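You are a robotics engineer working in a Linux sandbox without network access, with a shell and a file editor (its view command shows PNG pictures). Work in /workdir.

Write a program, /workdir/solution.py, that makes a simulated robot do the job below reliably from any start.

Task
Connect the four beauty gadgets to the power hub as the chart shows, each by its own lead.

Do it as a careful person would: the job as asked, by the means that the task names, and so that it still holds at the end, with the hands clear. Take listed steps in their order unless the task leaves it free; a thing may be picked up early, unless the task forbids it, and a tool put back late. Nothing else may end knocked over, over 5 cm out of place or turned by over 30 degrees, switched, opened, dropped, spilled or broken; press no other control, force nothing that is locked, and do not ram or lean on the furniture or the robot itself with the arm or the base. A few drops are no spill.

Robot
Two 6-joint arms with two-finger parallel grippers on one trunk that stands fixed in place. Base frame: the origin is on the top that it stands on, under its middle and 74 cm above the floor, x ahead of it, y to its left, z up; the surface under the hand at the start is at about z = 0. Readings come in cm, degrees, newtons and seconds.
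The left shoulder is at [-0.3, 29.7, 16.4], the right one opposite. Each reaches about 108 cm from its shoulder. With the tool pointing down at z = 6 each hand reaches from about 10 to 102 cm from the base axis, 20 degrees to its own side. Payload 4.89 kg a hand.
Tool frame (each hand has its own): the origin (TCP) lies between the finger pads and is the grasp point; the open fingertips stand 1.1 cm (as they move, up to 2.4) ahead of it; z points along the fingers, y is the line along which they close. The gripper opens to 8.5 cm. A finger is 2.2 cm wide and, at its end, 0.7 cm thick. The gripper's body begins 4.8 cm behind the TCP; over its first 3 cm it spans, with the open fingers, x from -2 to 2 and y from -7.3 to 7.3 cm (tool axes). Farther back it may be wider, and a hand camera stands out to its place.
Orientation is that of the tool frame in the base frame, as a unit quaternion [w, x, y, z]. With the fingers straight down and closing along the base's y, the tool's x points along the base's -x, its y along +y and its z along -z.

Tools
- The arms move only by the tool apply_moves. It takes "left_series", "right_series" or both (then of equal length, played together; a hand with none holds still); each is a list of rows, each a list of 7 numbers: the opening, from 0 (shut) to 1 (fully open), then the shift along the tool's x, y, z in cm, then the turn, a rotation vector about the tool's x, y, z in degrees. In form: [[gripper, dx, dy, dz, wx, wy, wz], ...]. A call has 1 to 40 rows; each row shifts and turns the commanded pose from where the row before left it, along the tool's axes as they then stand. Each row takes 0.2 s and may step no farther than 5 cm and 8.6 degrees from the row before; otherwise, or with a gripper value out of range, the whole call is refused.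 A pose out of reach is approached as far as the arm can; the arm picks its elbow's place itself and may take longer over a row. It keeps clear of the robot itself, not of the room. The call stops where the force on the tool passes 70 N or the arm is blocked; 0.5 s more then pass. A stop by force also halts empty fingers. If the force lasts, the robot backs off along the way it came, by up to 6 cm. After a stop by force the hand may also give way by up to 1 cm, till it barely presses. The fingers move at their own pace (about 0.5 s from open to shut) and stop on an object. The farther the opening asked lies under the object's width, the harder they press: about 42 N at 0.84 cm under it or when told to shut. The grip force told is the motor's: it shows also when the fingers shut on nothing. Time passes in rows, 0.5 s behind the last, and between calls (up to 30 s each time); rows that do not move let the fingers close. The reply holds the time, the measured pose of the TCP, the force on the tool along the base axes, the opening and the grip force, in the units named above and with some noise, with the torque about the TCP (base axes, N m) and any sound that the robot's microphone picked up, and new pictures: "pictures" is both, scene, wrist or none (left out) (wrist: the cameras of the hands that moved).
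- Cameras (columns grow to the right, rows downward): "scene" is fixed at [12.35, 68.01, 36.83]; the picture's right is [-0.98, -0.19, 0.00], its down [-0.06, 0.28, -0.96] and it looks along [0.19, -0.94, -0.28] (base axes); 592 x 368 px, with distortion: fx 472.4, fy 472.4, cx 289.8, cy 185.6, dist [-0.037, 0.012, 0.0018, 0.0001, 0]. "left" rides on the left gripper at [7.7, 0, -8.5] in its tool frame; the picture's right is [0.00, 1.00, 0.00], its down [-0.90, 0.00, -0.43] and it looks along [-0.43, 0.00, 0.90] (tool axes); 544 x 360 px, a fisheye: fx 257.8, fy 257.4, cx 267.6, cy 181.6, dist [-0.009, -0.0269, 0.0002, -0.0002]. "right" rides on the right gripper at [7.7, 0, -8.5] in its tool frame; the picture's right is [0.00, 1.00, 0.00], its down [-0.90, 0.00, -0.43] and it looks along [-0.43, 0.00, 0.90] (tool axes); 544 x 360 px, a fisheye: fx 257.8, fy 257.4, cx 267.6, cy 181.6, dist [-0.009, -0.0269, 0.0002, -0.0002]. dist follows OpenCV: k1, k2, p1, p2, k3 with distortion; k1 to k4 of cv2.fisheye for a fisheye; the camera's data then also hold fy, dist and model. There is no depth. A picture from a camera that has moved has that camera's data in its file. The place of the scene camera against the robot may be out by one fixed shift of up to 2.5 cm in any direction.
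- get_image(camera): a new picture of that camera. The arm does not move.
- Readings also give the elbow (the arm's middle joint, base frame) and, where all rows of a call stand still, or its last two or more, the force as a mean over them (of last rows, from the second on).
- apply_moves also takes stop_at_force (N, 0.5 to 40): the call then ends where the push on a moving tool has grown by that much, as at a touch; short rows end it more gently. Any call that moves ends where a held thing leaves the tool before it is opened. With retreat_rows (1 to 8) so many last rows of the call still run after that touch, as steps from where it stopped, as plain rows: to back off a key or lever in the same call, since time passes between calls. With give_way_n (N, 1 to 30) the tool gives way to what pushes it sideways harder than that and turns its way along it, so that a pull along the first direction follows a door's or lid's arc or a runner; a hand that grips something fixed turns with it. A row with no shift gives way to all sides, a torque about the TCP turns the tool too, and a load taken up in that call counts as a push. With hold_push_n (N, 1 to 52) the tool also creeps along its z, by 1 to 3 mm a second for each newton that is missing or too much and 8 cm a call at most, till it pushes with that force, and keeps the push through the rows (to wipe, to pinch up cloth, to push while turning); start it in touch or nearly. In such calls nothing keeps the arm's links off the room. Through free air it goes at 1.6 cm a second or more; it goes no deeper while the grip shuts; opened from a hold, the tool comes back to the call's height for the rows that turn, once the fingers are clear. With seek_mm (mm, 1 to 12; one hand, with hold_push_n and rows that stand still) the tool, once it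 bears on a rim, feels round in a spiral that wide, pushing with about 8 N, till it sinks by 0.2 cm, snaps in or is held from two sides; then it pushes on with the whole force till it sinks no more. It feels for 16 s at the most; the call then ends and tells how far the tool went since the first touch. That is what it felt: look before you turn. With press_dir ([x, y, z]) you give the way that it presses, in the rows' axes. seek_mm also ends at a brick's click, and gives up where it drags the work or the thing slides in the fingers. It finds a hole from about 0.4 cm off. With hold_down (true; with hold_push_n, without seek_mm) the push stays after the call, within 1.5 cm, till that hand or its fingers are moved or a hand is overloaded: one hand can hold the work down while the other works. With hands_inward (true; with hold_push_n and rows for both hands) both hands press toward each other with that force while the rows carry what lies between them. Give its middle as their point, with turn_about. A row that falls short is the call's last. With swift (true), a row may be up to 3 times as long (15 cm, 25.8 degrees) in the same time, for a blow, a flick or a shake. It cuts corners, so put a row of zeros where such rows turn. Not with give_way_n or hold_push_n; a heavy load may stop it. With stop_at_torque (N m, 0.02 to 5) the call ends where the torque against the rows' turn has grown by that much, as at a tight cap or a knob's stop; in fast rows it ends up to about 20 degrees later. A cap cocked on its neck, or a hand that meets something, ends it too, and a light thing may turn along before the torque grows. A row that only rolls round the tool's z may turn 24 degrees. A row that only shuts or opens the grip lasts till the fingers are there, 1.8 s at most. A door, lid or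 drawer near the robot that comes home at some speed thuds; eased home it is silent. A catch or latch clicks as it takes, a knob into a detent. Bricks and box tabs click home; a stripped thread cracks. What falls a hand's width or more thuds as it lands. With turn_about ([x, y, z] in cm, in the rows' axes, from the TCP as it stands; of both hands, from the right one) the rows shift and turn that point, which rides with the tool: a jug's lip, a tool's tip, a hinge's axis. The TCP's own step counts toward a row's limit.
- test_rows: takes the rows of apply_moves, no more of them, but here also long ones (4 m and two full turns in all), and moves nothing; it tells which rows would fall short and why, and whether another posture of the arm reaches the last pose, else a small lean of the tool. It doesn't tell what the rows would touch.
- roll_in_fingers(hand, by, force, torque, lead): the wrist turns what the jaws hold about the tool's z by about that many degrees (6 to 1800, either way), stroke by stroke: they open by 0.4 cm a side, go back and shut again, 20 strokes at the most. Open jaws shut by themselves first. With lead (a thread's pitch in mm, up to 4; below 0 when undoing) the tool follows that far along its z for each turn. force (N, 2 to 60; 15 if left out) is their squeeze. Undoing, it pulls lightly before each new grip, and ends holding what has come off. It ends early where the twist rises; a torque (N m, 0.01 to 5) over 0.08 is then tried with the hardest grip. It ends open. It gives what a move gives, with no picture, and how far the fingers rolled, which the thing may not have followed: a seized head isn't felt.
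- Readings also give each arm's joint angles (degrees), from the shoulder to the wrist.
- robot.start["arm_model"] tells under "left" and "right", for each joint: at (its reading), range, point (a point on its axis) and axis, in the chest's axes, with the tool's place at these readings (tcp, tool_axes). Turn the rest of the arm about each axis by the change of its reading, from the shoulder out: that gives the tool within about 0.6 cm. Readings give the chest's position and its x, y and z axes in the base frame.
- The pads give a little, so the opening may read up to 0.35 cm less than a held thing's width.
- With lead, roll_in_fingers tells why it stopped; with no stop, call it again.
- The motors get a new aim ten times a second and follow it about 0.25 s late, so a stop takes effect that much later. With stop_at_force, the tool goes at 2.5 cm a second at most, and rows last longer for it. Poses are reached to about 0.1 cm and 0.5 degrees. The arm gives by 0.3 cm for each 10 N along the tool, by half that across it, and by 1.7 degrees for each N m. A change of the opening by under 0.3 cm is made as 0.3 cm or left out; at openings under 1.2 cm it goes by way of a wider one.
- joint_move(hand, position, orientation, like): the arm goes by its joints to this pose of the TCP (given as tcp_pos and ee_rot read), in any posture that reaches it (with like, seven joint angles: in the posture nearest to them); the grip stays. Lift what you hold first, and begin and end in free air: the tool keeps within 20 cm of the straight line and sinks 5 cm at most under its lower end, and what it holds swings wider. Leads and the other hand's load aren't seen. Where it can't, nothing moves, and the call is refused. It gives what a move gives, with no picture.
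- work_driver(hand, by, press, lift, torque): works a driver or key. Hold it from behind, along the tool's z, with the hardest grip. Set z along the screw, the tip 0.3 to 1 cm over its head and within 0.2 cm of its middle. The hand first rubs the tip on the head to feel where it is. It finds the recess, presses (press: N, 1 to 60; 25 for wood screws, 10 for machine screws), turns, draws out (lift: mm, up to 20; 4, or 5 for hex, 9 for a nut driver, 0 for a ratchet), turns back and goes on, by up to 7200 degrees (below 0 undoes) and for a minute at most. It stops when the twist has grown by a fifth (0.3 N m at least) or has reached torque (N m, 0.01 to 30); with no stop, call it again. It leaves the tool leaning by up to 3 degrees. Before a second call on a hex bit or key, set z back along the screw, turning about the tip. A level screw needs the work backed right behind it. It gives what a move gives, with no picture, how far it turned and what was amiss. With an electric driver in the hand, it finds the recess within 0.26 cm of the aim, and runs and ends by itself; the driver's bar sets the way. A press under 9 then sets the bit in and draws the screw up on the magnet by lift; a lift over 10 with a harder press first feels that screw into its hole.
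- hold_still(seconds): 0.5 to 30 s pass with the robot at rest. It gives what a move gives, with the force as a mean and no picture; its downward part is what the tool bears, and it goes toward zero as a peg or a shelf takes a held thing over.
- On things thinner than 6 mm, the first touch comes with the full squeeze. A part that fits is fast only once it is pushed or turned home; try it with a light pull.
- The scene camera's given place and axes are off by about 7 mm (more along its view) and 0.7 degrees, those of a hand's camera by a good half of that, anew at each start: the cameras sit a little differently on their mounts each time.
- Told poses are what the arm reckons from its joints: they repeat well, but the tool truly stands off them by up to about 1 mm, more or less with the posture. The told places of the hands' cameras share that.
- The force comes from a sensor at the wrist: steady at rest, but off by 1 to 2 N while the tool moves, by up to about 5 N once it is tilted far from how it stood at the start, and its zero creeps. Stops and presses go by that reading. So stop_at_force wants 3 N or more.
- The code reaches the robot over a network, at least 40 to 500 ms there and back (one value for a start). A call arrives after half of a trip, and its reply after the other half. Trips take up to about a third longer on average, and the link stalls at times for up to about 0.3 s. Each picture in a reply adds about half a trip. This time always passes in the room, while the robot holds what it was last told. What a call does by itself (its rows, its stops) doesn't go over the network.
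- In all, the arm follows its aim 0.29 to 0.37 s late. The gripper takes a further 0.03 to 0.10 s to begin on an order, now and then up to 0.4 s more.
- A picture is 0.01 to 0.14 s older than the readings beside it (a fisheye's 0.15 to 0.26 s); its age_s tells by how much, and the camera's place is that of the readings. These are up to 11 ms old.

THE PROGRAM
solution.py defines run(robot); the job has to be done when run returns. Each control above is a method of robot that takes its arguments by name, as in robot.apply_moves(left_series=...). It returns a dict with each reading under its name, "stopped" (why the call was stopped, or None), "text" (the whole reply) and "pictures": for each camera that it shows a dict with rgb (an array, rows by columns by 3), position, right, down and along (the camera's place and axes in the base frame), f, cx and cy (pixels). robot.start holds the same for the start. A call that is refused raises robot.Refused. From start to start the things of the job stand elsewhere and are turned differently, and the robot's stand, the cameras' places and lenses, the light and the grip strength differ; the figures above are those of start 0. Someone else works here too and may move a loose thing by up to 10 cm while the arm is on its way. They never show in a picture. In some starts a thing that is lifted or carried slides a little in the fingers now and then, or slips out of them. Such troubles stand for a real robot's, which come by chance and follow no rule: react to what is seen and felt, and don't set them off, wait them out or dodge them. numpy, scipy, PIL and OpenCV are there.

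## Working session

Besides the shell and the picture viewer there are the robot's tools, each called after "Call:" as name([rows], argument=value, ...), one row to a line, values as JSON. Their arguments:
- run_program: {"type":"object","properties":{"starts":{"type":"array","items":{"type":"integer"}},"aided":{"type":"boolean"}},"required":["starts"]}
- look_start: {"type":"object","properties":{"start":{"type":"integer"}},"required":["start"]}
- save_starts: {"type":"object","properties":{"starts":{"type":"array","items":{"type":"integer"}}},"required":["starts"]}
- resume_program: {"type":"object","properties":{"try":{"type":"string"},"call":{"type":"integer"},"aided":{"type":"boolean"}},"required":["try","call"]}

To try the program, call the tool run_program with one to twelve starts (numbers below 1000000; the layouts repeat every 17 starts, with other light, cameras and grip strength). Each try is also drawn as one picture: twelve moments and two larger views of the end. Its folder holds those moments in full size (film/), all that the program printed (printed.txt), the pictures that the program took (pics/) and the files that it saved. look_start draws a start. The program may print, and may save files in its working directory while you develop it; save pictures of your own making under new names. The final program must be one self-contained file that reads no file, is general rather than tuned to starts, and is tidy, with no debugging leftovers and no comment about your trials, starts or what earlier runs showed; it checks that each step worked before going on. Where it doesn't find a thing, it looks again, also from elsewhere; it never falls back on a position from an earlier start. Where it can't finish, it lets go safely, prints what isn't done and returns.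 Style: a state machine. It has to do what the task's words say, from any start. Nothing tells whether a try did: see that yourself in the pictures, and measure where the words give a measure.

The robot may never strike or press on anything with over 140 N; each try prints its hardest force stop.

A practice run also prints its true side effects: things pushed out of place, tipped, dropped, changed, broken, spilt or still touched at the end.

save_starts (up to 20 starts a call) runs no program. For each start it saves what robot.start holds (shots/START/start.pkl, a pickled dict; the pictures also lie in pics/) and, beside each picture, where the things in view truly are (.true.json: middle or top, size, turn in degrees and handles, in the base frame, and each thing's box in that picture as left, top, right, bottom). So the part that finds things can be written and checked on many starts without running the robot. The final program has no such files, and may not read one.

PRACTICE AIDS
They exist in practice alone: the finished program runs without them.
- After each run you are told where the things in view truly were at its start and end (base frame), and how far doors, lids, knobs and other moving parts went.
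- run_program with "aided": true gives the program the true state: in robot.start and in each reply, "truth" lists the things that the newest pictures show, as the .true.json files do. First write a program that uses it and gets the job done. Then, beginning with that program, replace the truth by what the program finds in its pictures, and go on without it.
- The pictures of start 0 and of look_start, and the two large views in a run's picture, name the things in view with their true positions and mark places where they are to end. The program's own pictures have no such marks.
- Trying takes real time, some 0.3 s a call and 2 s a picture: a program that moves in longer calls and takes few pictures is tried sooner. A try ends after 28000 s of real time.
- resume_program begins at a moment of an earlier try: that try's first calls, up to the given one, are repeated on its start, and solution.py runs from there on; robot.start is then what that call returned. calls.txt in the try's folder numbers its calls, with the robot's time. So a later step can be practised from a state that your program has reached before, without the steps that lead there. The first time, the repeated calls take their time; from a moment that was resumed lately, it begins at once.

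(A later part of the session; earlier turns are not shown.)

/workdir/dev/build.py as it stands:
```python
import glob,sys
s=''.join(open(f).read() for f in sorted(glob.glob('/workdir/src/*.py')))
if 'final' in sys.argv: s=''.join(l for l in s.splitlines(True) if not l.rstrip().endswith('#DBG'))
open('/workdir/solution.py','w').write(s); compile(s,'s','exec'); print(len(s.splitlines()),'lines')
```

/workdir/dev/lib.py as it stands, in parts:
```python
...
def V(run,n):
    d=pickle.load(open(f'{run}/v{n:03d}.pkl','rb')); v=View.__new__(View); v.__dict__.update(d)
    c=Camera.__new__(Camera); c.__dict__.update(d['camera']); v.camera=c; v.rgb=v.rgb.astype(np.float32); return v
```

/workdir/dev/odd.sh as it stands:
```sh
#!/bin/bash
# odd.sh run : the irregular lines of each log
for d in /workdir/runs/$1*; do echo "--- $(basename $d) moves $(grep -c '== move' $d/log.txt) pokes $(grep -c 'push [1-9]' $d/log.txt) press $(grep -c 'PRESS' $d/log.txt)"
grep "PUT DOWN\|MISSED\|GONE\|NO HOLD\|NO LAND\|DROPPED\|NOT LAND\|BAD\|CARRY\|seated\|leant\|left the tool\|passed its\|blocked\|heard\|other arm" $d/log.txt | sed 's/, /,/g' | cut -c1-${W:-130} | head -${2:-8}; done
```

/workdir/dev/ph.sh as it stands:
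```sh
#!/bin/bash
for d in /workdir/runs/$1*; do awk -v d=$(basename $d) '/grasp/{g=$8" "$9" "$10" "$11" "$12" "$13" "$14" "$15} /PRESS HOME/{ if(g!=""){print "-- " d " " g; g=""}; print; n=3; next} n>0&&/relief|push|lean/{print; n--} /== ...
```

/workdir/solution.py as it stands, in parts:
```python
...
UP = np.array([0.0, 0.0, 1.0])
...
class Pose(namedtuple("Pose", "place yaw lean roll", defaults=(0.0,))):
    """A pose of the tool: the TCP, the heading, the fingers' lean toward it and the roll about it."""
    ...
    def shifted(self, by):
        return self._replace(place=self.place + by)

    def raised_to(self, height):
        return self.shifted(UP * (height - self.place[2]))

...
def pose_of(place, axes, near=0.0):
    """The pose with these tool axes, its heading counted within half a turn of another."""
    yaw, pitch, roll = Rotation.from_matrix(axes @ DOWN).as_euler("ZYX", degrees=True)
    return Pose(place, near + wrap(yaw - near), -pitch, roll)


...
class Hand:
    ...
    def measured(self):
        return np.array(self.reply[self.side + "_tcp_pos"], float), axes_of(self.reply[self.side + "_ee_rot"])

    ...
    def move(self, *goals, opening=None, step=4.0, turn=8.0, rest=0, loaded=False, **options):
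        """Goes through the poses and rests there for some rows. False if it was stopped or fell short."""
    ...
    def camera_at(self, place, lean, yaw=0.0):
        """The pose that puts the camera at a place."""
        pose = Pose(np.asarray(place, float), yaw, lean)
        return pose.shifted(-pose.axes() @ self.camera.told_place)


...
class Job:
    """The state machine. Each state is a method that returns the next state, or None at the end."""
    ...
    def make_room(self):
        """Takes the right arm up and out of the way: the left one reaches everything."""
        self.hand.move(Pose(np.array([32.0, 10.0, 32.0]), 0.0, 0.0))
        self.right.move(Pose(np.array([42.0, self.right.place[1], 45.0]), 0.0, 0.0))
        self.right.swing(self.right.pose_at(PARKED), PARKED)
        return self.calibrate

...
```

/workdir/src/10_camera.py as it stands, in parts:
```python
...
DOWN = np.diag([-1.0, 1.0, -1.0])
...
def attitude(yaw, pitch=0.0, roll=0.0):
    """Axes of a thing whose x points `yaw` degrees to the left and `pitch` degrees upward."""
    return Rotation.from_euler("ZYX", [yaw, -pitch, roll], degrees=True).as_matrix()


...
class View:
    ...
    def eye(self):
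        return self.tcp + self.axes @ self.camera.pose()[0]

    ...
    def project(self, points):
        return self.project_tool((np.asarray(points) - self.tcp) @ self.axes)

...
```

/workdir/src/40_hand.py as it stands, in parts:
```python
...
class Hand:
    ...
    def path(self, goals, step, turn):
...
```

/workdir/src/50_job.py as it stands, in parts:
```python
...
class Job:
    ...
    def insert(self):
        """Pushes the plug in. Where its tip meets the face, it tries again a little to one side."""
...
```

Call:
run_program(starts=[46,104,106,114,103,107,108,109,113,116])

```text
start 46: the program ran to its end; ended at 904 s after 350 calls; force stops 0; side effects: none; picture: runs/030_start46/film.png
truly, at the start (base frame, cm): red lead middle [26.4, 2.4, 0.2]; red plug middle [36.9, -0.9, 0.6], turned -90.0 degrees; red plug middle [36.9, 5.9, 0.6], turned -90.0 degrees; blue lead middle [19.0, 15.3, 0.2]; blue plug middle [30.0, 16.2, 0.5], turned -103.0 degrees; blue plug middle [28.3, 9.6, 0.5], turned -103.0 degrees; black lead middle [27.0, -29.6, 0.2]; black plug middle [38.0, -30.6, 0.6], turned -77.0 degrees; black plug middle [36.5, -24.0, 0.6], turned -77.0 degrees; yellow lead middle [22.8, -13.3, 0.2]; yellow plug middle [33.3, -9.7, 0.5], turned -89.0 degrees; yellow plug middle [33.3, -16.5, 0.5], turned -89.0 degrees; brush washer middle [47.5, -33.0, 7.1], turned -90.0 degrees; nail drill middle [47.5, 5.2, 9.4], turned -90.0 degrees; lit mirror middle [59.8, 11.6, 10.5], turned -91.0 degrees; power hub middle [47.5, -8.5, 3.1], turned -90.0 degrees
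truly, at the end (base frame, cm): red lead middle [31.7, 6.4, 1.4]; red plug middle [41.2, -3.0, 3.0], turned -91.0 degrees; red plug middle [41.2, 15.8, 2.9], turned -90.0 degrees; blue lead middle [31.7, -14.2, 1.9]; blue plug middle [41.2, -6.6, 3.0], turned -89.0 degrees; blue plug middle [41.1, -22.7, 3.0], turned -89.0 degrees; black lead middle [31.4, -2.6, 1.3]; black plug middle [41.3, -10.2, 3.0], turned -90.0 degrees; black plug middle [41.3, 5.2, 3.0], turned -90.0 degrees; yellow lead middle [31.8, -23.3, 1.5]; yellow plug middle [41.2, -13.8, 3.0], turned -90.0 degrees; yellow plug middle [41.1, -33.0, 3.0], turned -91.0 degrees; lit mirror middle [47.6, 15.8, 10.5], turned -90.0 degrees; nail drill middle [47.6, 5.2, 9.4], turned -90.0 degrees; purple pyjama top middle [52.8, 34.8, 4.4], its own corners (two of the hem, then the upper outer ends) [[62.2, 35.6, 0.4], [51.8, 32.9, 0.2], [60.9, 47.6, 1.2], [59.7, 28.8, 0.1]], the middle of its top edge [41.8, 37.9, 0.4], 12% lying open; power hub middle [47.6, -8.4, 3.1], turned -90.0 degrees

start 104: the program ran to its end; ended at 899 s after 340 calls; force stops 0; side effects: none; picture: runs/030_start104/film.png
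truly, at the start (base frame, cm): red lead middle [27.9, 3.3, 0.2]; red plug middle [38.3, -0.1, 0.6], turned -92.0 degrees; red plug middle [38.6, 6.7, 0.6], turned -92.0 degrees; blue lead middle [19.0, 10.0, 0.2]; blue plug middle [29.1, 14.4, 0.5], turned -85.0 degrees; blue plug middle [29.6, 7.7, 0.5], turned -85.0 degrees; black lead middle [25.2, -32.1, 0.2]; black plug middle [36.2, -33.0, 0.6], turned -77.0 degrees; black plug middle [34.7, -26.4, 0.6], turned -77.0 degrees; yellow lead middle [26.1, -15.0, 0.2]; yellow plug middle [36.0, -10.2, 0.5], turned -82.0 degrees; yellow plug middle [36.8, -17.0, 0.5], turned -82.0 degrees; brush washer middle [47.5, -33.0, 7.1], turned -90.0 degrees; lit mirror middle [47.5, 15.8, 10.5], turned -90.0 degrees; wax warmer middle [47.5, -22.4, 6.3], turned -90.0 degrees; power hub middle [47.5, -8.5, 3.1], turned -90.0 degrees
truly, at the end (base frame, cm): red lead middle [31.7, 6.3, 1.4]; red plug middle [41.2, -3.0, 3.0], turned -91.0 degrees; red plug middle [41.3, 15.8, 3.0], turned -90.0 degrees; blue lead middle [31.5, -13.9, 1.9]; blue plug middle [41.2, -6.7, 3.0], turned -90.0 degrees; blue plug middle [41.1, -22.4, 3.0], turned -90.0 degrees; black lead middle [31.3, -3.1, 1.5]; black plug middle [41.3, -10.3, 3.0], turned -90.0 degrees; black plug middle [41.3, 4.8, 3.0], turned -90.0 degrees; yellow lead middle [31.7, -23.5, 1.4]; yellow plug middle [41.2, -13.9, 2.9], turned -88.0 degrees; yellow plug middle [41.1, -33.0, 3.0], turned -90.0 degrees; lit mirror middle [47.6, 15.8, 10.5], turned -90.0 degrees; nail drill middle [47.6, 4.9, 9.4], turned -90.0 degrees; purple pyjama top middle [52.8, 34.7, 4.4], its own corners (two of the hem, then the upper outer ends) [[62.2, 35.5, 0.4], [51.8, 32.9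, 0.2], [60.9, 47.6, 1.2], [59.7, 28.8, 0.1]], the middle of its top edge [41.8, 37.9, 0.4], 12% lying open; power hub middle [47.6, -8.5, 3.1], turned -90.0 degrees

start 106: the program ran to its end; ended at 926 s after 333 calls; force stops 0; side effects: none; picture: runs/030_start106/film.png
truly, at the start (base frame, cm): red lead middle [26.5, -4.3, 0.5]; red plug middle [36.5, -8.9, 0.6], turned -94.0 degrees; red plug middle [37.0, -2.1, 0.6], turned -94.0 degrees; blue lead middle [16.4, 6.4, 0.2]; blue plug middle [27.4, 6.1, 0.5], turned -110.0 degrees; blue plug middle [25.0, -0.3, 0.5], turned -110.0 degrees; black lead middle [17.3, -26.4, 0.2]; black plug middle [27.5, -30.6, 0.6], turned -95.0 degrees; black plug middle [28.0, -23.8, 0.6], turned -95.0 degrees; yellow lead middle [26.4, -13.6, 0.2]; yellow plug middle [37.4, -14.0, 0.5], turned -110.0 degrees; yellow plug middle [35.0, -20.3, 0.5], turned -110.0 degrees; brush washer middle [47.5, -33.0, 7.1], turned -90.0 degrees; nail drill middle [47.5, 5.2, 9.4], turned -90.0 degrees; lit mirror middle [47.5, 15.8, 10.5], turned -90.0 degrees; power hub middle [47.5, -8.5, 3.1], turned -90.0 degrees
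truly, at the end (base frame, cm): red lead middle [31.8, 6.7, 1.4]; red plug middle [41.3, -3.0, 3.0], turned -90.0 degrees; red plug middle [41.3, 15.8, 3.0], turned -90.0 degrees; blue lead middle [31.8, -14.2, 2.1]; blue plug middle [41.2, -6.6, 3.0], turned -90.0 degrees; blue plug middle [41.1, -22.4, 3.0], turned -90.0 degrees; black lead middle [31.4, -2.7, 1.4]; black plug middle [41.3, -10.2, 3.0], turned -90.0 degrees; black plug middle [41.3, 5.2, 3.0], turned -90.0 degrees; yellow lead middle [31.8, -23.3, 1.5]; yellow plug middle [41.2, -13.8, 3.0], turned -90.0 degrees; yellow plug middle [41.1, -33.0, 3.0], turned -90.0 degrees; lit mirror middle [47.6, 15.8, 10.5], turned -90.0 degrees; nail drill middle [47.6, 5.2, 9.4], turned -90.0 degrees; purple pyjama top middle [52.8, 34.8, 4.4], its own corners (two of the hem, then the upper outer ends) [[62.2, 35.6, 0.4], [51.8, 32.9, 0.2], [60.9, 47.6, 1.2], [59.7, 28.8, 0.1]], the middle of its top edge [41.8, 37.9, 0.4], 12% lying open; power hub middle [47.6, -8.4, 3.1], turned -90.0 degrees

start 114: the program ran to its end; ended at 871 s after 329 calls; force stops 0; side effects: none; picture: runs/030_start114/film.png
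truly, at the start (base frame, cm): red lead middle [26.4, 2.4, 0.2]; red plug middle [36.9, -1.0, 0.6], turned -90.0 degrees; red plug middle [36.9, 5.8, 0.6], turned -90.0 degrees; blue lead middle [19.0, 15.3, 0.2]; blue plug middle [30.0, 16.2, 0.5], turned -103.0 degrees; blue plug middle [28.3, 9.6, 0.5], turned -103.0 degrees; black lead middle [27.0, -29.6, 0.2]; black plug middle [38.0, -30.6, 0.6], turned -77.0 degrees; black plug middle [36.5, -24.0, 0.6], turned -77.0 degrees; yellow lead middle [22.8, -13.3, 0.2]; yellow plug middle [33.3, -9.7, 0.5], turned -89.0 degrees; yellow plug middle [33.3, -16.5, 0.5], turned -89.0 degrees; nail drill middle [47.5, 5.2, 9.4], turned -90.0 degrees; power hub middle [47.5, -8.5, 3.1], turned -90.0 degrees; lit mirror middle [59.8, 11.6, 10.5], turned -91.0 degrees; brush washer middle [47.5, -33.0, 7.1], turned -90.0 degrees
truly, at the end (base frame, cm): red lead middle [31.7, 6.4, 1.4]; red plug middle [41.3, -3.1, 3.0], turned -90.0 degrees; red plug middle [41.3, 15.8, 3.0], turned -89.0 degrees; blue lead middle [31.6, -14.6, 2.0]; blue plug middle [41.2, -6.7, 2.9], turned -90.0 degrees; blue plug middle [41.1, -22.6, 3.0], turned -90.0 degrees; black lead middle [31.5, -2.4, 1.4]; black plug middle [41.3, -10.3, 3.0], turned -90.0 degrees; yellow lead middle [31.7, -23.3, 1.5]; yellow plug middle [41.2, -13.9, 3.0], turned -90.0 degrees; yellow plug middle [41.0, -33.0, 3.0], turned -91.0 degrees; lit mirror middle [47.6, 15.9, 10.5], turned -90.0 degrees; nail drill middle [47.6, 5.2, 9.4], turned -90.0 degrees; purple pyjama top middle [52.8, 34.7, 4.4], its own corners (two of the hem, then the upper outer ends) [[62.2, 35.5, 0.4], [51.8, 32.9, 0.2], [60.9, 47.6, 1.2], [59.7, 28.8, 0.1]], the middle of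 its top edge [41.8, 37.9, 0.4], 12% lying open; power hub middle [47.6, -8.5, 3.1], turned -90.0 degrees

start 103: the program ran to its end; ended at 608 s after 263 calls; force stops 0; side effects: none; picture: runs/030_start103/film.png
truly, at the start (base frame, cm): red lead middle [24.6, -6.0, 0.2]; red plug middle [33.0, -13.1, 0.6], turned -112.0 degrees; red plug middle [35.6, -6.9, 0.6], turned -112.0 degrees; blue lead middle [22.7, 7.1, 0.2]; blue plug middle [33.0, 10.8, 0.5], turned -88.0 degrees; blue plug middle [33.1, 4.0, 0.5], turned -88.0 degrees; black lead middle [24.8, -35.8, 0.2]; black plug middle [31.9, -44.3, 0.6], turned -122.0 degrees; black plug middle [35.6, -38.5, 0.6], turned -122.0 degrees; yellow lead middle [26.5, -23.0, 0.2]; yellow plug middle [37.5, -24.3, 0.5], turned -115.0 degrees; yellow plug middle [34.5, -30.4, 0.5], turned -115.0 degrees; brush washer middle [47.5, -43.0, 7.1], turned -90.0 degrees; nail drill middle [47.5, -4.8, 9.4], turned -90.0 degrees; lit mirror middle [47.5, 5.8, 10.5], turned -90.0 degrees; power hub middle [47.5, -18.5, 3.1], turned -90.0 degrees
truly, at the end (base frame, cm): red lead middle [31.7, -3.8, 1.4]; red plug middle [41.3, -13.1, 3.0], turned -91.0 degrees; red plug middle [41.3, 5.8, 2.9], turned -89.0 degrees; blue lead middle [31.5, -24.6, 2.3]; blue plug middle [41.3, -16.7, 3.0], turned -90.0 degrees; blue plug middle [41.1, -32.4, 2.9], turned -90.0 degrees; black lead middle [31.5, -13.0, 1.6]; black plug middle [41.3, -20.3, 3.0], turned -90.0 degrees; black plug middle [41.3, -4.8, 2.9], turned -90.0 degrees; yellow lead middle [31.8, -33.4, 1.5]; yellow plug middle [41.3, -23.9, 3.0], turned -90.0 degrees; yellow plug middle [41.1, -43.0, 3.0], turned -90.0 degrees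; brush washer middle [47.6, -43.0, 7.1], turned -90.0 degrees; wax warmer middle [47.6, -32.4, 6.3], turned -90.0 degrees; power hub middle [47.6, -18.5, 3.1], turned -90.0 degrees; nail drill middle [47.6, -4.8, 9.4], turned -90.0 degrees

start 107: the program ran to its end; ended at 632 s after 271 calls; force stops 0; side effects: none; picture: runs/030_start107/film.png
truly, at the start (base frame, cm): red lead middle [24.8, -1.1, 0.2]; red plug middle [34.5, -6.4, 0.6], turned -101.0 degrees; red plug middle [35.7, 0.3, 0.6], turned -101.0 degrees; blue lead middle [15.5, 4.3, 0.3]; blue plug middle [26.7, 7.1, 0.5], turned -94.0 degrees; blue plug middle [25.2, -0.2, 0.5], turned -92.0 degrees; black lead middle [21.3, -24.3, 0.3]; black plug middle [30.7, -30.7, 0.6], turned -109.0 degrees; black plug middle [32.0, -23.9, 0.6], turned -107.0 degrees; yellow lead middle [19.6, -16.8, 0.3]; yellow plug middle [30.1, -12.2, 0.5], turned -82.0 degrees; yellow plug middle [29.7, -18.6, 0.5], turned -79.0 degrees; nail drill middle [47.5, 5.2, 9.4], turned -90.0 degrees; lit mirror middle [47.5, 15.8, 10.5], turned -90.0 degrees; power hub middle [47.5, -8.5, 3.1], turned -90.0 degrees; brush washer middle [47.5, -33.0, 7.1], turned -90.0 degrees
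truly, at the end (base frame, cm): red lead middle [31.7, 6.4, 1.4]; red plug middle [41.3, -3.1, 3.0], turned -91.0 degrees; red plug middle [41.3, 15.8, 3.0], turned -90.0 degrees; blue lead middle [31.5, -13.9, 2.2]; blue plug middle [41.2, -6.7, 3.0], turned -90.0 degrees; blue plug middle [41.1, -22.4, 3.0], turned -90.0 degrees; black lead middle [31.3, -2.6, 1.4]; black plug middle [41.2, -10.3, 3.0], turned -90.0 degrees; black plug middle [41.3, 5.2, 2.9], turned -90.0 degrees; yellow lead middle [31.8, -23.4, 1.5]; yellow plug middle [41.2, -13.9, 3.0], turned -89.0 degrees; yellow plug middle [41.1, -33.0, 3.0], turned -91.0 degrees; lit mirror middle [47.6, 15.8, 10.5], turned -90.0 degrees; nail drill middle [47.6, 5.2, 9.4], turned -90.0 degrees; purple pyjama top middle [52.8, 34.8, 4.4], its own corners (two of the hem, then the upper outer ends) [[62.2, 35.6, 0.4], [51.8, 32.9, 0.2], [60.9, 47.6, 1.2], [59.7, 28.8, 0.1]], the middle of its top edge [41.8, 37.9, 0.4], 12% lying open; power hub middle [47.6, -8.5, 3.1], turned -90.0 degrees

start 108: the program ran to its end; ended at 590 s after 251 calls; force stops 0; side effects: none; picture: runs/030_start108/film.png
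truly, at the start (base frame, cm): red lead middle [21.2, -2.8, 0.2]; red plug middle [31.3, -7.3, 0.6], turned -96.0 degrees; red plug middle [32.0, -0.5, 0.6], turned -96.0 degrees; blue lead middle [26.7, 19.9, 0.2]; blue plug middle [37.7, 21.3, 0.5], turned -101.0 degrees; blue plug middle [36.3, 14.6, 0.5], turned -101.0 degrees; black lead middle [23.2, -34.4, 0.2]; black plug middle [34.2, -33.4, 0.6], turned -67.0 degrees; black plug middle [31.5, -27.2, 0.6], turned -67.0 degrees; yellow lead middle [21.9, -15.0, 0.2]; yellow plug middle [33.0, -15.4, 0.5], turned -110.0 degrees; yellow plug middle [30.5, -21.7, 0.5], turned -110.0 degrees; brush washer middle [47.5, -33.0, 7.1], turned -90.0 degrees; wax warmer middle [47.5, -22.4, 6.3], turned -90.0 degrees; lit mirror middle [47.5, 15.8, 10.5], turned -90.0 degrees; nail drill middle [47.5, 5.2, 9.4], turned -90.0 degrees
truly, at the end (base frame, cm): red lead middle [31.7, 6.1, 1.6]; red plug middle [41.3, -3.0, 3.0], turned -91.0 degrees; red plug middle [41.3, 15.8, 3.0], turned -89.0 degrees; blue lead middle [32.1, -14.1, 2.4]; blue plug middle [41.2, -6.7, 3.0], turned -90.0 degrees; blue plug middle [41.1, -22.4, 3.0], turned -90.0 degrees; black lead middle [31.4, -2.8, 1.4]; black plug middle [41.3, -10.2, 3.0], turned -90.0 degrees; black plug middle [41.3, 5.2, 3.0], turned -90.0 degrees; yellow lead middle [31.8, -23.4, 1.5]; yellow plug middle [41.2, -13.9, 3.0], turned -89.0 degrees; yellow plug middle [41.1, -33.0, 3.0], turned -90.0 degrees; lit mirror middle [47.6, 15.8, 10.5], turned -90.0 degrees; nail drill middle [47.6, 5.2, 9.4], turned -90.0 degrees; purple pyjama top middle [52.8, 34.8, 4.4], its own corners (two of the hem, then the upper outer ends) [[62.2, 35.6, 0.4], [51.8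, 32.9, 0.2], [60.9, 47.6, 1.2], [59.7, 28.8, 0.1]], the middle of its top edge [41.8, 37.9, 0.4], 12% lying open; power hub middle [47.6, -8.4, 3.1], turned -90.0 degrees

start 109: the program ran to its end; ended at 640 s after 269 calls; force stops 0; side effects: none; picture: runs/030_start109/film.png
truly, at the start (base frame, cm): red lead middle [23.8, -6.5, 0.2]; red plug middle [34.7, -8.2, 0.6], turned -81.0 degrees; red plug middle [33.7, -1.5, 0.6], turned -81.0 degrees; blue lead middle [25.1, 5.5, 0.2]; blue plug middle [32.6, 13.6, 0.5], turned -61.0 degrees; blue plug middle [35.8, 7.5, 0.5], turned -61.0 degrees; black lead middle [26.9, -26.2, 0.3]; black plug middle [34.7, -34.0, 0.6], turned -117.0 degrees; black plug middle [37.8, -28.1, 0.6], turned -118.0 degrees; yellow lead middle [24.9, -22.0, 0.3]; yellow plug middle [33.5, -15.0, 0.5], turned -70.0 degrees; yellow plug middle [35.8, -21.4, 0.5], turned -70.0 degrees; brush washer middle [47.5, -33.0, 7.1], turned -90.0 degrees; wax warmer middle [47.5, -22.4, 6.3], turned -90.0 degrees; lit mirror middle [47.5, 15.8, 10.5], turned -90.0 degrees; nail drill middle [47.5, 5.2, 9.4], turned -90.0 degrees
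truly, at the end (base frame, cm): red lead middle [31.7, 6.4, 1.3]; red plug middle [41.3, -3.0, 3.0], turned -91.0 degrees; red plug middle [41.3, 15.8, 2.9], turned -89.0 degrees; blue lead middle [31.7, -13.6, 2.1]; blue plug middle [41.2, -6.6, 3.0], turned -90.0 degrees; blue plug middle [41.1, -22.4, 3.0], turned -91.0 degrees; black lead middle [31.3, -2.7, 1.4]; black plug middle [41.2, -10.2, 3.0], turned -90.0 degrees; black plug middle [41.3, 5.2, 3.0], turned -90.0 degrees; yellow lead middle [31.8, -23.3, 1.5]; yellow plug middle [41.2, -13.9, 3.0], turned -90.0 degrees; yellow plug middle [41.1, -33.0, 3.0], turned -90.0 degrees; lit mirror middle [47.6, 15.8, 10.5], turned -90.0 degrees; nail drill middle [47.6, 5.2, 9.4], turned -90.0 degrees; purple pyjama top middle [52.8, 34.7, 4.4], its own corners (two of the hem, then the upper outer ends) [[62.2, 35.5, 0.4], [51.8, 32.9, 0.2], [60.9, 47.6, 1.2], [59.7, 28.8, 0.1]], the middle of its top edge [41.8, 37.9, 0.4], 12% lying open; power hub middle [47.6, -8.4, 3.1], turned -90.0 degrees

start 113: the program ran to its end; ended at 728 s after 553 calls; force stops 0; side effects: none; picture: runs/030_start113/film.png
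truly, at the start (base frame, cm): red lead middle [19.3, -3.0, 0.2]; red plug middle [27.4, -10.6, 0.6], turned -115.0 degrees; red plug middle [30.2, -4.4, 0.6], turned -115.0 degrees; blue lead middle [7.5, -9.8, 0.2]; blue plug middle [16.5, -3.4, 0.5], turned -74.0 degrees; blue plug middle [18.4, -10.0, 0.5], turned -73.0 degrees; black lead middle [21.8, -29.1, 0.3]; black plug middle [29.2, -37.2, 0.6], turned -120.0 degrees; black plug middle [32.7, -31.3, 0.6], turned -120.0 degrees; yellow lead middle [16.5, -26.2, 0.3]; yellow plug middle [24.0, -18.1, 0.5], turned -61.0 degrees; yellow plug middle [27.2, -24.1, 0.5], turned -62.0 degrees; lit mirror middle [42.5, 5.8, 10.5], turned -90.0 degrees; brush washer middle [41.7, -43.2, 7.1], turned -88.0 degrees; nail drill middle [42.5, -4.8, 9.4], turned -90.0 degrees; wax warmer middle [42.5, -32.4, 6.3], turned -90.0 degrees
truly, at the end (base frame, cm): red lead middle [26.8, -3.6, 1.4]; red plug middle [36.3, -13.1, 3.0], turned -90.0 degrees; red plug middle [36.3, 5.8, 3.0], turned -90.0 degrees; blue lead middle [26.3, -24.6, 1.5]; blue plug middle [36.3, -16.7, 3.0], turned -90.0 degrees; blue plug middle [36.1, -32.4, 3.0], turned -90.0 degrees; black lead middle [29.8, -14.0, 6.0]; black plug middle [36.3, -20.2, 3.0], turned -92.0 degrees; black plug middle [36.2, -4.8, 3.0], turned -88.0 degrees; yellow lead middle [26.8, -33.5, 1.5]; yellow plug middle [36.3, -23.9, 3.0], turned -90.0 degrees; yellow plug middle [36.1, -43.1, 3.0], turned -91.0 degrees; brush washer middle [42.6, -43.0, 7.1], turned -89.0 degrees; wax warmer middle [42.6, -32.4, 6.3], turned -90.0 degrees; power hub middle [42.6, -18.5, 3.1], turned -90.0 degrees; nail drill middle [42.6, -4.8, 9.4], turned -90.0 degrees

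start 116: the program ran to its end; ended at 463 s after 215 calls; force stops 0; side effects: none; picture: runs/030_start116/film.png
truly, at the start (base frame, cm): red lead middle [24.6, 3.8, 0.2]; red plug middle [34.6, -0.8, 0.6], turned -97.0 degrees; red plug middle [35.4, 6.0, 0.6], turned -97.0 degrees; blue lead middle [19.8, 12.9, 0.2]; blue plug middle [29.6, 18.0, 0.5], turned -80.0 degrees; blue plug middle [30.6, 11.3, 0.5], turned -80.0 degrees; black lead middle [14.1, -24.1, 0.3]; black plug middle [24.7, -27.3, 0.6], turned -89.0 degrees; black plug middle [24.5, -20.5, 0.6], turned -89.0 degrees; yellow lead middle [26.5, -18.9, 0.2]; yellow plug middle [37.1, -15.8, 0.5], turned -92.0 degrees; yellow plug middle [36.8, -22.6, 0.5], turned -92.0 degrees; brush washer middle [47.5, -33.0, 7.1], turned -90.0 degrees; nail drill middle [47.5, 5.2, 9.4], turned -90.0 degrees; lit mirror middle [47.5, 15.8, 10.5], turned -90.0 degrees; wax warmer middle [47.5, -22.4, 6.3], turned -90.0 degrees
truly, at the end (base frame, cm): red lead middle [31.7, 6.4, 1.4]; red plug middle [41.3, -3.0, 3.0], turned -91.0 degrees; red plug middle [41.2, 15.8, 2.9], turned -90.0 degrees; blue lead middle [31.3, -14.4, 1.4]; blue plug middle [41.2, -6.6, 3.0], turned -90.0 degrees; blue plug middle [41.1, -22.4, 3.0], turned -91.0 degrees; black lead middle [31.3, -2.5, 1.6]; black plug middle [41.3, -10.2, 3.0], turned -90.0 degrees; black plug middle [41.2, 5.3, 3.0], turned -91.0 degrees; yellow lead middle [31.8, -23.4, 1.5]; yellow plug middle [41.2, -13.9, 3.0], turned -89.0 degrees; yellow plug middle [41.1, -33.0, 3.0], turned -90.0 degrees; power hub middle [47.6, -8.4, 3.1], turned -90.0 degrees; nail drill middle [47.5, 5.2, 9.4], turned -90.0 degrees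; wax warmer middle [47.6, -22.4, 6.3], turned -90.0 degrees; lit mirror middle [47.6, 15.8, 10.5], turned -90.0 degrees
```

```bash
cd /workdir; cp solution.py dev/solution_030.py; W=110 dev/odd.sh 030 7; dev/ph.sh 030 | grep -c PH; dev/ph.sh 030 | grep PH | grep -v '!' | head
```

```text
--- 030_start103 moves 3 pokes 0 press 1
[62] PUT DOWN [29.8,-22.0,2.92] on edge False
--- 030_start104 moves 5 pokes 0 press 3
--- 030_start106 moves 5 pokes 0 press 0
[78] PUT DOWN [29.79,-12.0,2.92] on edge False
--- 030_start107 moves 5 pokes 0 press 1
--- 030_start108 moves 4 pokes 0 press 0
--- 030_start109 moves 4 pokes 0 press 2
--- 030_start113 moves 10 pokes 0 press 0
[75]    seated the yellow lead in the brush washer 0.87 [0.24,0.33,0.0] 0.25
[80]    seated the yellow lead in the brush washer 0.92 [0.34,0.21,-0.0] -0.15
[100]    seated the yellow lead in the brush washer 0.82 [0.43,0.23,0.0] 0.23
--- 030_start114 moves 4 pokes 0 press 1
--- 030_start116 moves 2 pokes 0 press 0
--- 030_start46 moves 4 pokes 0 press 3
11
```

View /workdir/runs/030_start113/film.png

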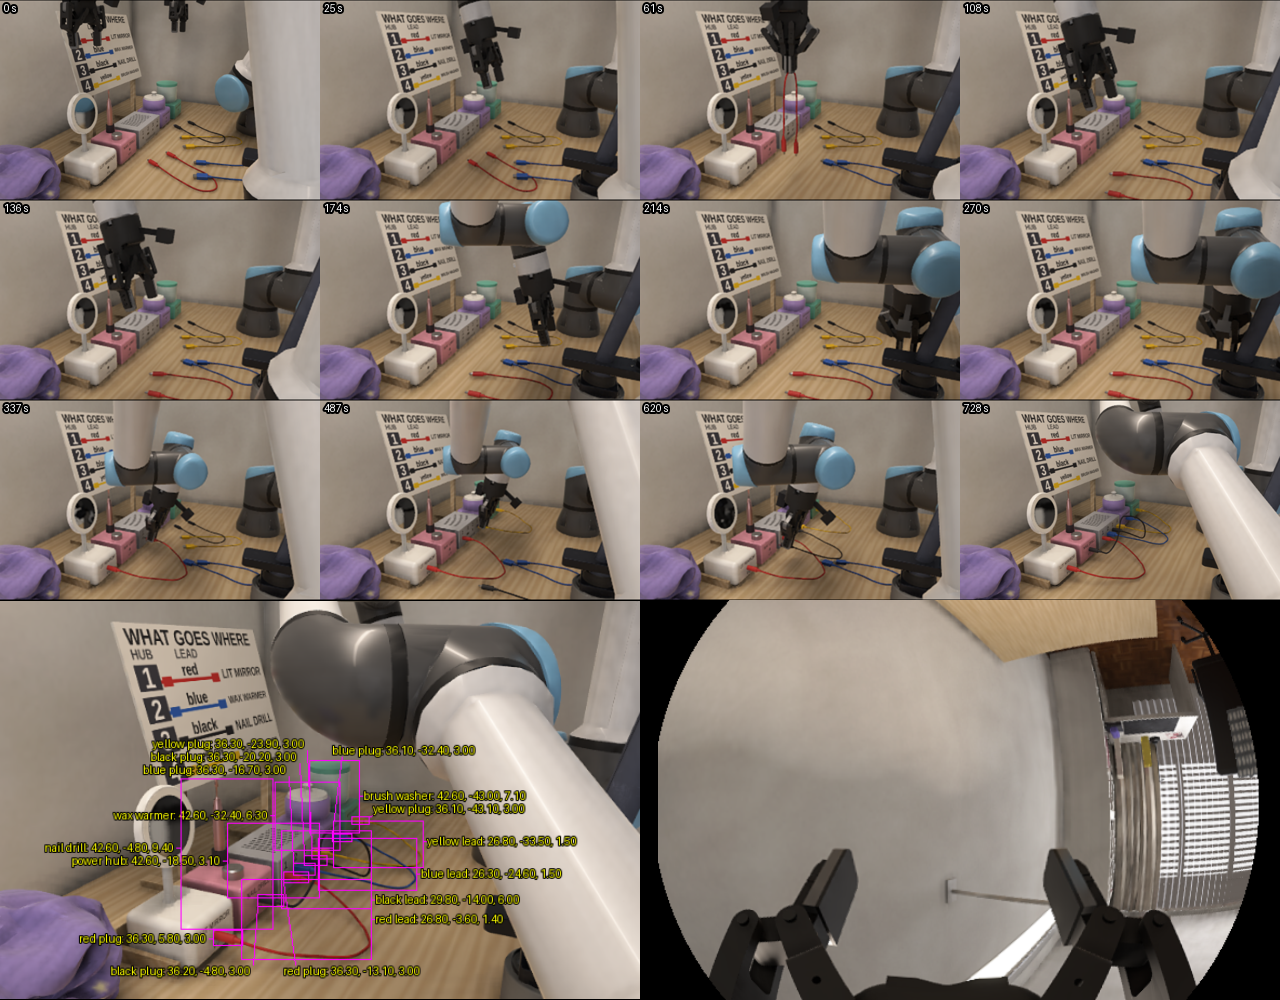

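```bash
cd /workdir && grep -v "call None" runs/030_start113/log.txt | sed -n 7,200p | grep -v "plug \(barrel\|USB\)\|lean\|relief\|seated" | sed 's/, /,/g; s/ lead in//; s/of the power hub//' | cut -c1-150 | head -75
```

```text
[9] call  ['left hand out of reach,approached as far as the arm can: row 4 (row 4: joint 3 at its end (1 is at the should',"left joints allow a turn a
[10] seen red[40]l(30,-5,-25)l(27,-11,-26) yel[40]A(24,-18,31)C(27,-24,27) bla[40]l(33,-31,-30)l(29,-37,-30) blu[40]A(17,-3,17)C(19,-10,18)
[11] == move red for red handle [13.0,-0.0] moves 1
[11] cord 90 201 [14.22,1.32,2.4] -155 0 w 0.28
[11] lay at [28.0,2.0] 0 w 0.24
[14] call  ['left hand out of reach,approached as far as the arm can: row 4 (row 4: joint 3 at its end (1 is at the should',"left joints allow a turn 
[15] seen red[40]l(24,8,5)l(27,-0,22) yel[40]A(24,-18,31)C(27,-24,28) bla[40]l(33,-31,-30)l(29,-37,-30) blu[40]A(22,-9,-12)C(18,-10,17)
[16] == move blue for red handle [4.0,-7.0] moves 1
[16] call  ["left hand out of reach,approached as far as the arm can: row 4 (row 4: the arm would meet the robot's body; s","left joints allow a turn 
[16] cord 108 200 [2.9,-7.49,2.6] -96 15 w 0.0
[19] call  ['left hand out of reach,approached as far as the arm can: row 4 (row 4: joint 3 at its end (1 is at the should',"left joints allow a turn 
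[20] seen red[40]l(24,8,5)l(27,-0,22) yel[40]A(24,-18,32)C(27,-24,28) bla[40]l(33,-31,-30)l(29,-37,-30) blu[40]A(22,-9,-12)C(18,-10,17)
[21] == move blue for red handle [4.0,-7.0] moves 2
[21] call  ["left hand out of reach,approached as far as the arm can: row 4 (row 4: the arm would meet the robot's body; s","left joints allow a turn 
[21] cord 108 200 [2.91,-7.46,2.6] -97 15 w 0.0
[24] call  ['left hand out of reach,approached as far as the arm can: row 4 (row 4: joint 3 at its end (1 is at the should',"left joints allow a turn 
[25] seen red[40]l(24,8,5)l(27,-0,21) yel[40]A(24,-18,31)C(27,-24,28) bla[40]l(33,-31,-30)l(29,-37,-30) blu[40]A(22,-9,-12)C(18,-10,16)
[26] == move blue for red handle [4.0,-7.0] moves 3
[26] call  ["left hand out of reach,approached as far as the arm can: row 4 (row 4: the arm would meet the robot's body; s","left joints allow a turn 
[26] cord 108 200 [2.91,-7.46,2.6] -96 15 w 0.0
[29] call  ['left hand out of reach,approached as far as the arm can: row 4 (row 4: joint 3 at its end (1 is at the should',"left joints allow a turn 
[30] seen red[40]l(24,8,5)l(27,-0,22) yel[40]A(24,-18,32)C(27,-24,28) bla[40]l(33,-31,-30)l(29,-37,-30) blu[40]A(22,-9,-12)C(18,-10,16)
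[31] == move blue for red handle [4.0,-7.0] moves 4
[31] call  ["left hand out of reach,approached as far as the arm can: row 4 (row 4: the arm would meet the robot's body; s","left joints allow a turn 
[31] cord 108 200 [2.89,-7.48,2.6] -95 15 w 0.0
[34] call  ['left hand out of reach,approached as far as the arm can: row 4 (row 4: joint 3 at its end (1 is at the should',"left joints allow a turn 
[35] seen red[40]l(24,8,5)l(27,-0,22) yel[40]A(24,-18,31)C(27,-24,28) bla[40]l(33,-31,-30)l(29,-37,-30) blu[40]A(22,-9,-12)C(18,-10,16)
[36] == move blue for red handle [4.0,-7.0] moves 5
[36] call  ["left hand out of reach,approached as far as the arm can: row 5 (row 5: the arm would meet the robot's body; s","left joints allow a turn 
[36] cord 108 199 [2.91,-7.51,2.6] -95 15 w 0.0
[39] call  ['left hand out of reach,approached as far as the arm can: row 4 (row 4: joint 3 at its end (1 is at the should',"left joints allow a turn 
[40] seen red[40]l(24,8,6)l(27,-0,22) yel[40]A(24,-18,32)C(27,-24,28) bla[40]l(33,-31,-30)l(29,-37,-30) blu[40]A(22,-9,-12)C(18,-10,16)
[41] == move blue for red handle [4.0,-7.0] moves 6
[41] call  ["left hand out of reach,approached as far as the arm can: row 4 (row 4: the arm would meet the robot's body; s","left joints allow a turn 
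[41] cord 108 200 [2.9,-7.47,2.6] -96 15 w 0.0
[44] call  ['left hand out of reach,approached as far as the arm can: row 4 (row 4: joint 3 at its end (1 is at the should',"left joints allow a turn 
[45] seen red[40]l(24,8,5)l(27,-0,21) yel[40]A(24,-18,33)C(27,-24,28) bla[40]l(33,-31,-30)l(29,-37,-30) blu[40]A(22,-9,-11)C(18,-10,17)
[46] == move blue for red handle [4.0,-7.0] moves 7
[46] call  ["left hand out of reach,approached as far as the arm can: row 4 (row 4: the arm would meet the robot's body; s","left joints allow a turn 
[46] cord 108 199 [2.94,-7.5,2.6] -96 15 w 0.0
[49] call  ['left hand out of reach,approached as far as the arm can: row 4 (row 4: joint 3 at its end (1 is at the should',"left joints allow a turn 
[50] seen red[40]l(24,8,5)l(27,-0,22) yel[40]A(24,-18,31)C(27,-24,28) bla[40]l(33,-31,-30)l(29,-37,-30) blu[40]A(22,-9,-12)C(18,-10,18)
[50] == red plug at [24.0,8.0] try 1
[52] grasp - width 1.12 raised 0.03 the red the lit mirror
[53] align w 1.12 mid 0.02 tip 0.01 pitch -0.37 fit 0.88 port [37.56,5.78] [0.04,0.04] 0.9
[53]   push 0 0.27/7 0.46/11 0.72/13 1.03/13! 1.04/17! [0.02,-0.01] [-0.0,2.0]
[53] == red plug at [27.0,-0.0] try 2
[55] grasp - width 1.16 raised -0.02 the red port 1 
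[56] align w 1.16 mid 0.05 tip 0.03 pitch -0.33 fit 0.7 port [37.58,-13.13] [0.03,0.02] 0.88
[56]   push 0 0.20/7 0.43/10 0.55/16 0.66/22 1.07/20! 1.09/26! [0.07,-0.0] [3.0,2.0]
[59] call  ['left hand out of reach,approached as far as the arm can: row 4 (row 4: joint 3 at its end (1 is at the should',"left joints allow a turn 
[60] seen yel[40]A(24,-18,32)C(27,-24,27) bla[40]l(33,-31,-30)l(29,-37,-30) blu[40]A(22,-9,-13)C(18,-10,17)
[61] == move black for yellow handle [16.0,-26.0] moves 1
[61] cord 99 200 [15.85,-25.77,2.4] -121 0 w 0.28
[61] lay at [23.0,9.0] 0 w 0.28
[64] call  ['left hand out of reach,approached as far as the arm can: row 4 (row 4: joint 3 at its end (1 is at the should',"left joints allow a turn 
[65] seen yel[40]A(24,-18,53)C(34,-29,29) bla[40]l(23,12,-12)l(23,4,5) blu[40]A(22,-9,-12)C(18,-10,16)
[65] == yellow plug at [34.0,-29.0] try 1
[67] grasp - width 1.4 raised 0.14 the yellow the brush washer
[68] align w 1.4 mid 0.1 tip 0.12 pitch 0.5 fit 0.84 port [36.82,-43.41] [0.11,0.06] 0.94
[68]   push 0 0.06/9 0.35/10 0.82/8 0.87/15 1.27/15! 1.31/17! [0.31,0.04] [4.0,2.0]
[68] == yellow plug at [24.0,-18.0] try 2
[70] grasp - width 1.8 raised 0.11 the yellow port 4 
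[71] align w 1.8 mid 0.11 tip 0.02 pitch -3.63 fit 0.9 port [37.6,-23.91] [0.11,0.02] 0.97
[71]   push 0 0.12/9 0.37/11 0.75/10! 0.83/13! [0.01,0.03] [1.0,1.0]
[71] call  ['left hand out of reach,approached as far as the arm can: row 6 (row 6: joint 3 at its end (1 is at the should',"left joints allow a turn 
[75] seen bla[40]l(23,12,-12)l(23,4,5) blu[40]A(22,-9,-12)C(18,-10,16)
[76] == move black for black handle [6.0,9.0] moves 2
[76] cord 90 200 [6.12,10.72,2.4] -118 0 w 0.28
[76] lay at [26.0,-18.0] 0 w 0.28
[76] call  ['left hand out of reach,approached as far as the arm can: row 14 (row 14: joint 3 at its end (1 is at the shou',"left joints allow a turn 
[80] seen bla[40]l(22,-12,4)l(24,-21,17) blu[40]A(22,-9,-11)C(18,-10,17)
[80] == black plug at [24.0,-21.0] try 1
[82] grasp - width 1.16 raised 0.1 the black port 3 
[83] align w 1.16 mid 0.09 tip 0.08 pitch -0.27 fit 0.74 port [37.68,-20.35] [0.05,-0.05] 0.95
```

```bash
cd /workdir && python3 - <<'EOF'
import sys; sys.path.insert(0,'dev')
from lib import *
import cv2,numpy as np
ims=[]
for n in (16,21):
    v=V('runs/030_start113',n)
    im=cv2.resize(v.rgb[:,:,::-1].astype(np.uint8),None,fx=1.5,fy=1.5,interpolation=cv2.INTER_CUBIC)
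    p=v.project(np.array([2.9,-7.49,2.6])+2.4*(attitude(-96,15)@DOWN)[:,2])*1.5
    cv2.circle(im,tuple(int(t) for t in p),4,(0,255,0),1)
    ims.append(im[::-1,::-1]); print(v.eye(),v.tcp)
cv2.imwrite('view/m.png',np.hstack(ims))
EOF
for d in runs/02[01]_start* runs/019*; do grep -H "cord .* w 0.0$\|cord .* w 0.0[0-3]$" $d/log.txt | cut -c1-100; done | head
```

```text
[ 6.09723542 -6.32035123 21.99340028] [11.45322913 -6.7047741  11.64238205]
[ 6.29763047 -6.43988244 21.98220045] [11.66474446 -6.85124195 11.6379799 ]
```

View /workdir/view/m.png

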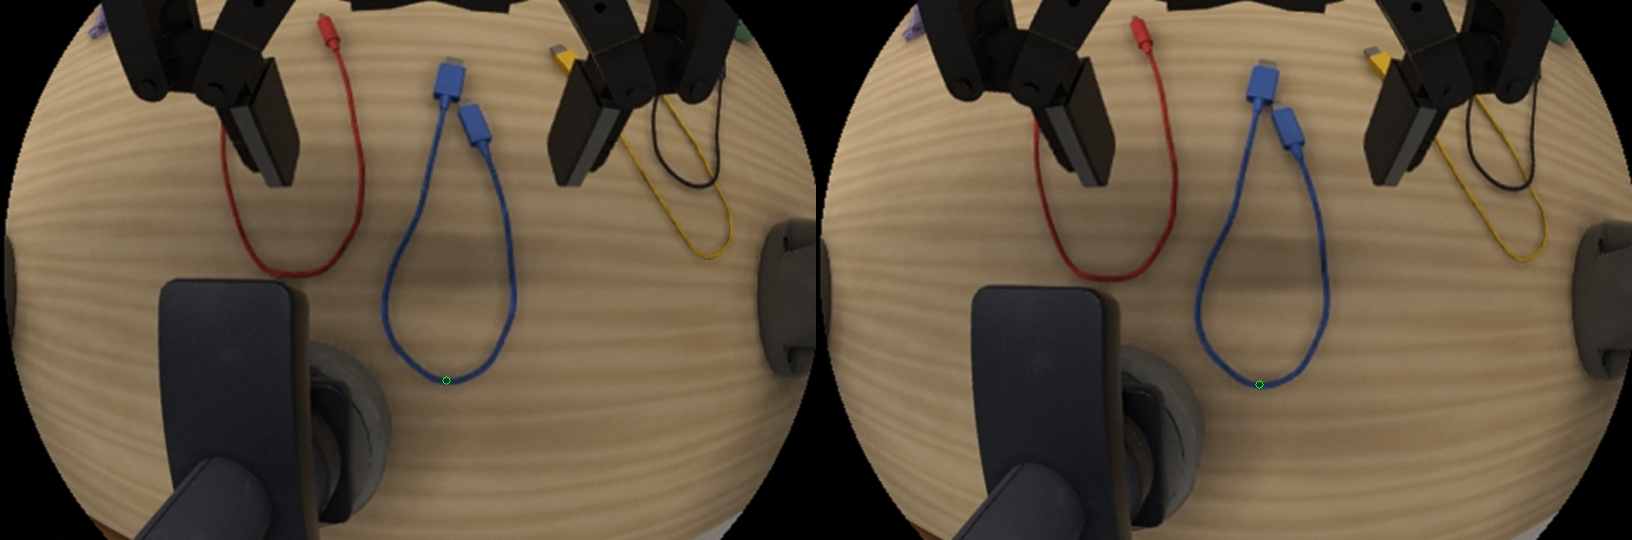

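```bash
cd /workdir && cat > dev/exp7.py <<'EOF'

def run(robot):
    j=Job(robot); j.make_room(); h=j.hand
    def show(tag,goal):
        p,a=h.measured(); P=pose_of(p,a)
        print(tag,'goal',goal.place.round(2),round(goal.yaw),'got',p.round(2),'yaw %.1f lean %.1f roll %.1f'%(P.yaw,P.lean,P.roll))
        print('   ',[l[:420] for l in h.reply['text'].splitlines() if not l.startswith(("time_s", "left_", "right_", "chest","left joints"))])
    g=h.camera_at([21.5,-8,33],-17.); h.move(g,rest=2); show('a',g)
    g=h.camera_at([21.5,-44,33],-17.); h.move(g,rest=2); show('b',g)
    g=h.camera_at([21.5,9.5,33],-17.); h.move(g,rest=2); show('c',g)
    g=h.camera_at([7,-7,22],-17.); h.move(g,rest=2); show('d',g)
    p0=Pose(np.array([2.9,-7.49,2.6]),-96,15)
    h.move(p0.raised_to(h.place[2]),p0.shifted(2*UP),opening=1.7); show('e',p0.shifted(2*UP))
    h.move(p0,step=0.5,stop_at_force=6); show('f',p0)
    h.move(rest=2); show('g',p0)
EOF
python3 dev/build.py; cat dev/exp7.py >> solution.py
```

```text
1709 lines
```

Call:
run_program(starts=[113], aided=true)

```text
start 113: the program ran to its end; ended at 24 s after 10 calls; force stops 0; side effects: none; picture: runs/031_start113/film.png
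truly, at the start (base frame, cm): red lead middle [19.3, -3.0, 0.2]; red plug middle [27.4, -10.6, 0.6], turned -115.0 degrees; red plug middle [30.2, -4.4, 0.6], turned -115.0 degrees; blue lead middle [7.5, -9.8, 0.2]; blue plug middle [16.5, -3.4, 0.5], turned -74.0 degrees; blue plug middle [18.4, -10.0, 0.5], turned -73.0 degrees; black lead middle [21.8, -29.1, 0.3]; black plug middle [29.2, -37.2, 0.6], turned -120.0 degrees; black plug middle [32.7, -31.3, 0.6], turned -120.0 degrees; yellow lead middle [16.5, -26.2, 0.3]; yellow plug middle [24.0, -18.1, 0.5], turned -61.0 degrees; yellow plug middle [27.2, -24.1, 0.5], turned -62.0 degrees; lit mirror middle [42.5, 5.8, 10.5], turned -90.0 degrees; brush washer middle [41.7, -43.2, 7.1], turned -88.0 degrees; nail drill middle [42.5, -4.8, 9.4], turned -90.0 degrees; wax warmer middle [42.5, -32.4, 6.3], turned -90.0 degrees
truly, at the end (base frame, cm): red lead middle [19.3, -3.0, 0.2]; red plug middle [27.4, -10.6, 0.6], turned -115.0 degrees; red plug middle [30.2, -4.4, 0.6], turned -115.0 degrees; blue lead middle [7.5, -9.8, 0.2]; blue plug middle [16.5, -3.4, 0.5], turned -74.0 degrees; blue plug middle [18.4, -10.0, 0.5], turned -73.0 degrees; black lead middle [21.8, -29.1, 0.3]; black plug middle [29.2, -37.2, 0.6], turned -120.0 degrees; black plug middle [32.7, -31.3, 0.6], turned -120.0 degrees; yellow lead middle [16.5, -26.2, 0.3]; yellow plug middle [24.0, -18.1, 0.5], turned -61.0 degrees; yellow plug middle [27.2, -24.1, 0.5], turned -62.0 degrees; nail drill middle [42.5, -4.8, 9.4], turned -90.0 degrees; power hub middle [42.5, -18.5, 3.1], turned -90.0 degrees; lit mirror middle [42.5, 5.8, 10.5], turned -90.0 degrees
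a goal [26.37 -8.04 22.61] 0 got [26.31 -8.05 22.53] yaw -0.2 lean -16.8 roll -0.0
    []
b goal [ 26.37 -44.04  22.61] 0 got [ 26.3  -40.28  22.5 ] yaw -0.2 lean -17.0 roll -0.0
    ['left hand out of reach, approached as far as the arm can: row 9 (row 9: joint 3 at its end (1 is at the shoulder); short by 3.7 cm and 0.0 degrees)']
c goal [26.37  9.46 22.61] 0 got [26.02  9.49 22.52] yaw 0.5 lean -17.1 roll -0.0
    []
d goal [11.87 -7.04 11.61] 0 got [11.74 -7.1  11.64] yaw 0.3 lean -17.0 roll -0.2
    []
e goal [ 2.9  -7.49  4.6 ] -96 got [ 2.81 -7.55  4.58] yaw -96.0 lean 15.0 roll -0.0
    []
f goal [ 2.9  -7.49  2.6 ] -96 got [ 2.83 -7.59  2.91] yaw -96.0 lean 15.1 roll -0.0
    ["left hand out of reach, approached as far as the arm can: row 4 (row 4: the arm would meet the robot's body; short by 0.3 cm and 0.0 degrees)"]
g goal [ 2.9  -7.49  2.6 ] -96 got [ 2.83 -7.58  2.91] yaw -96.0 lean 15.1 roll -0.0
    []
```

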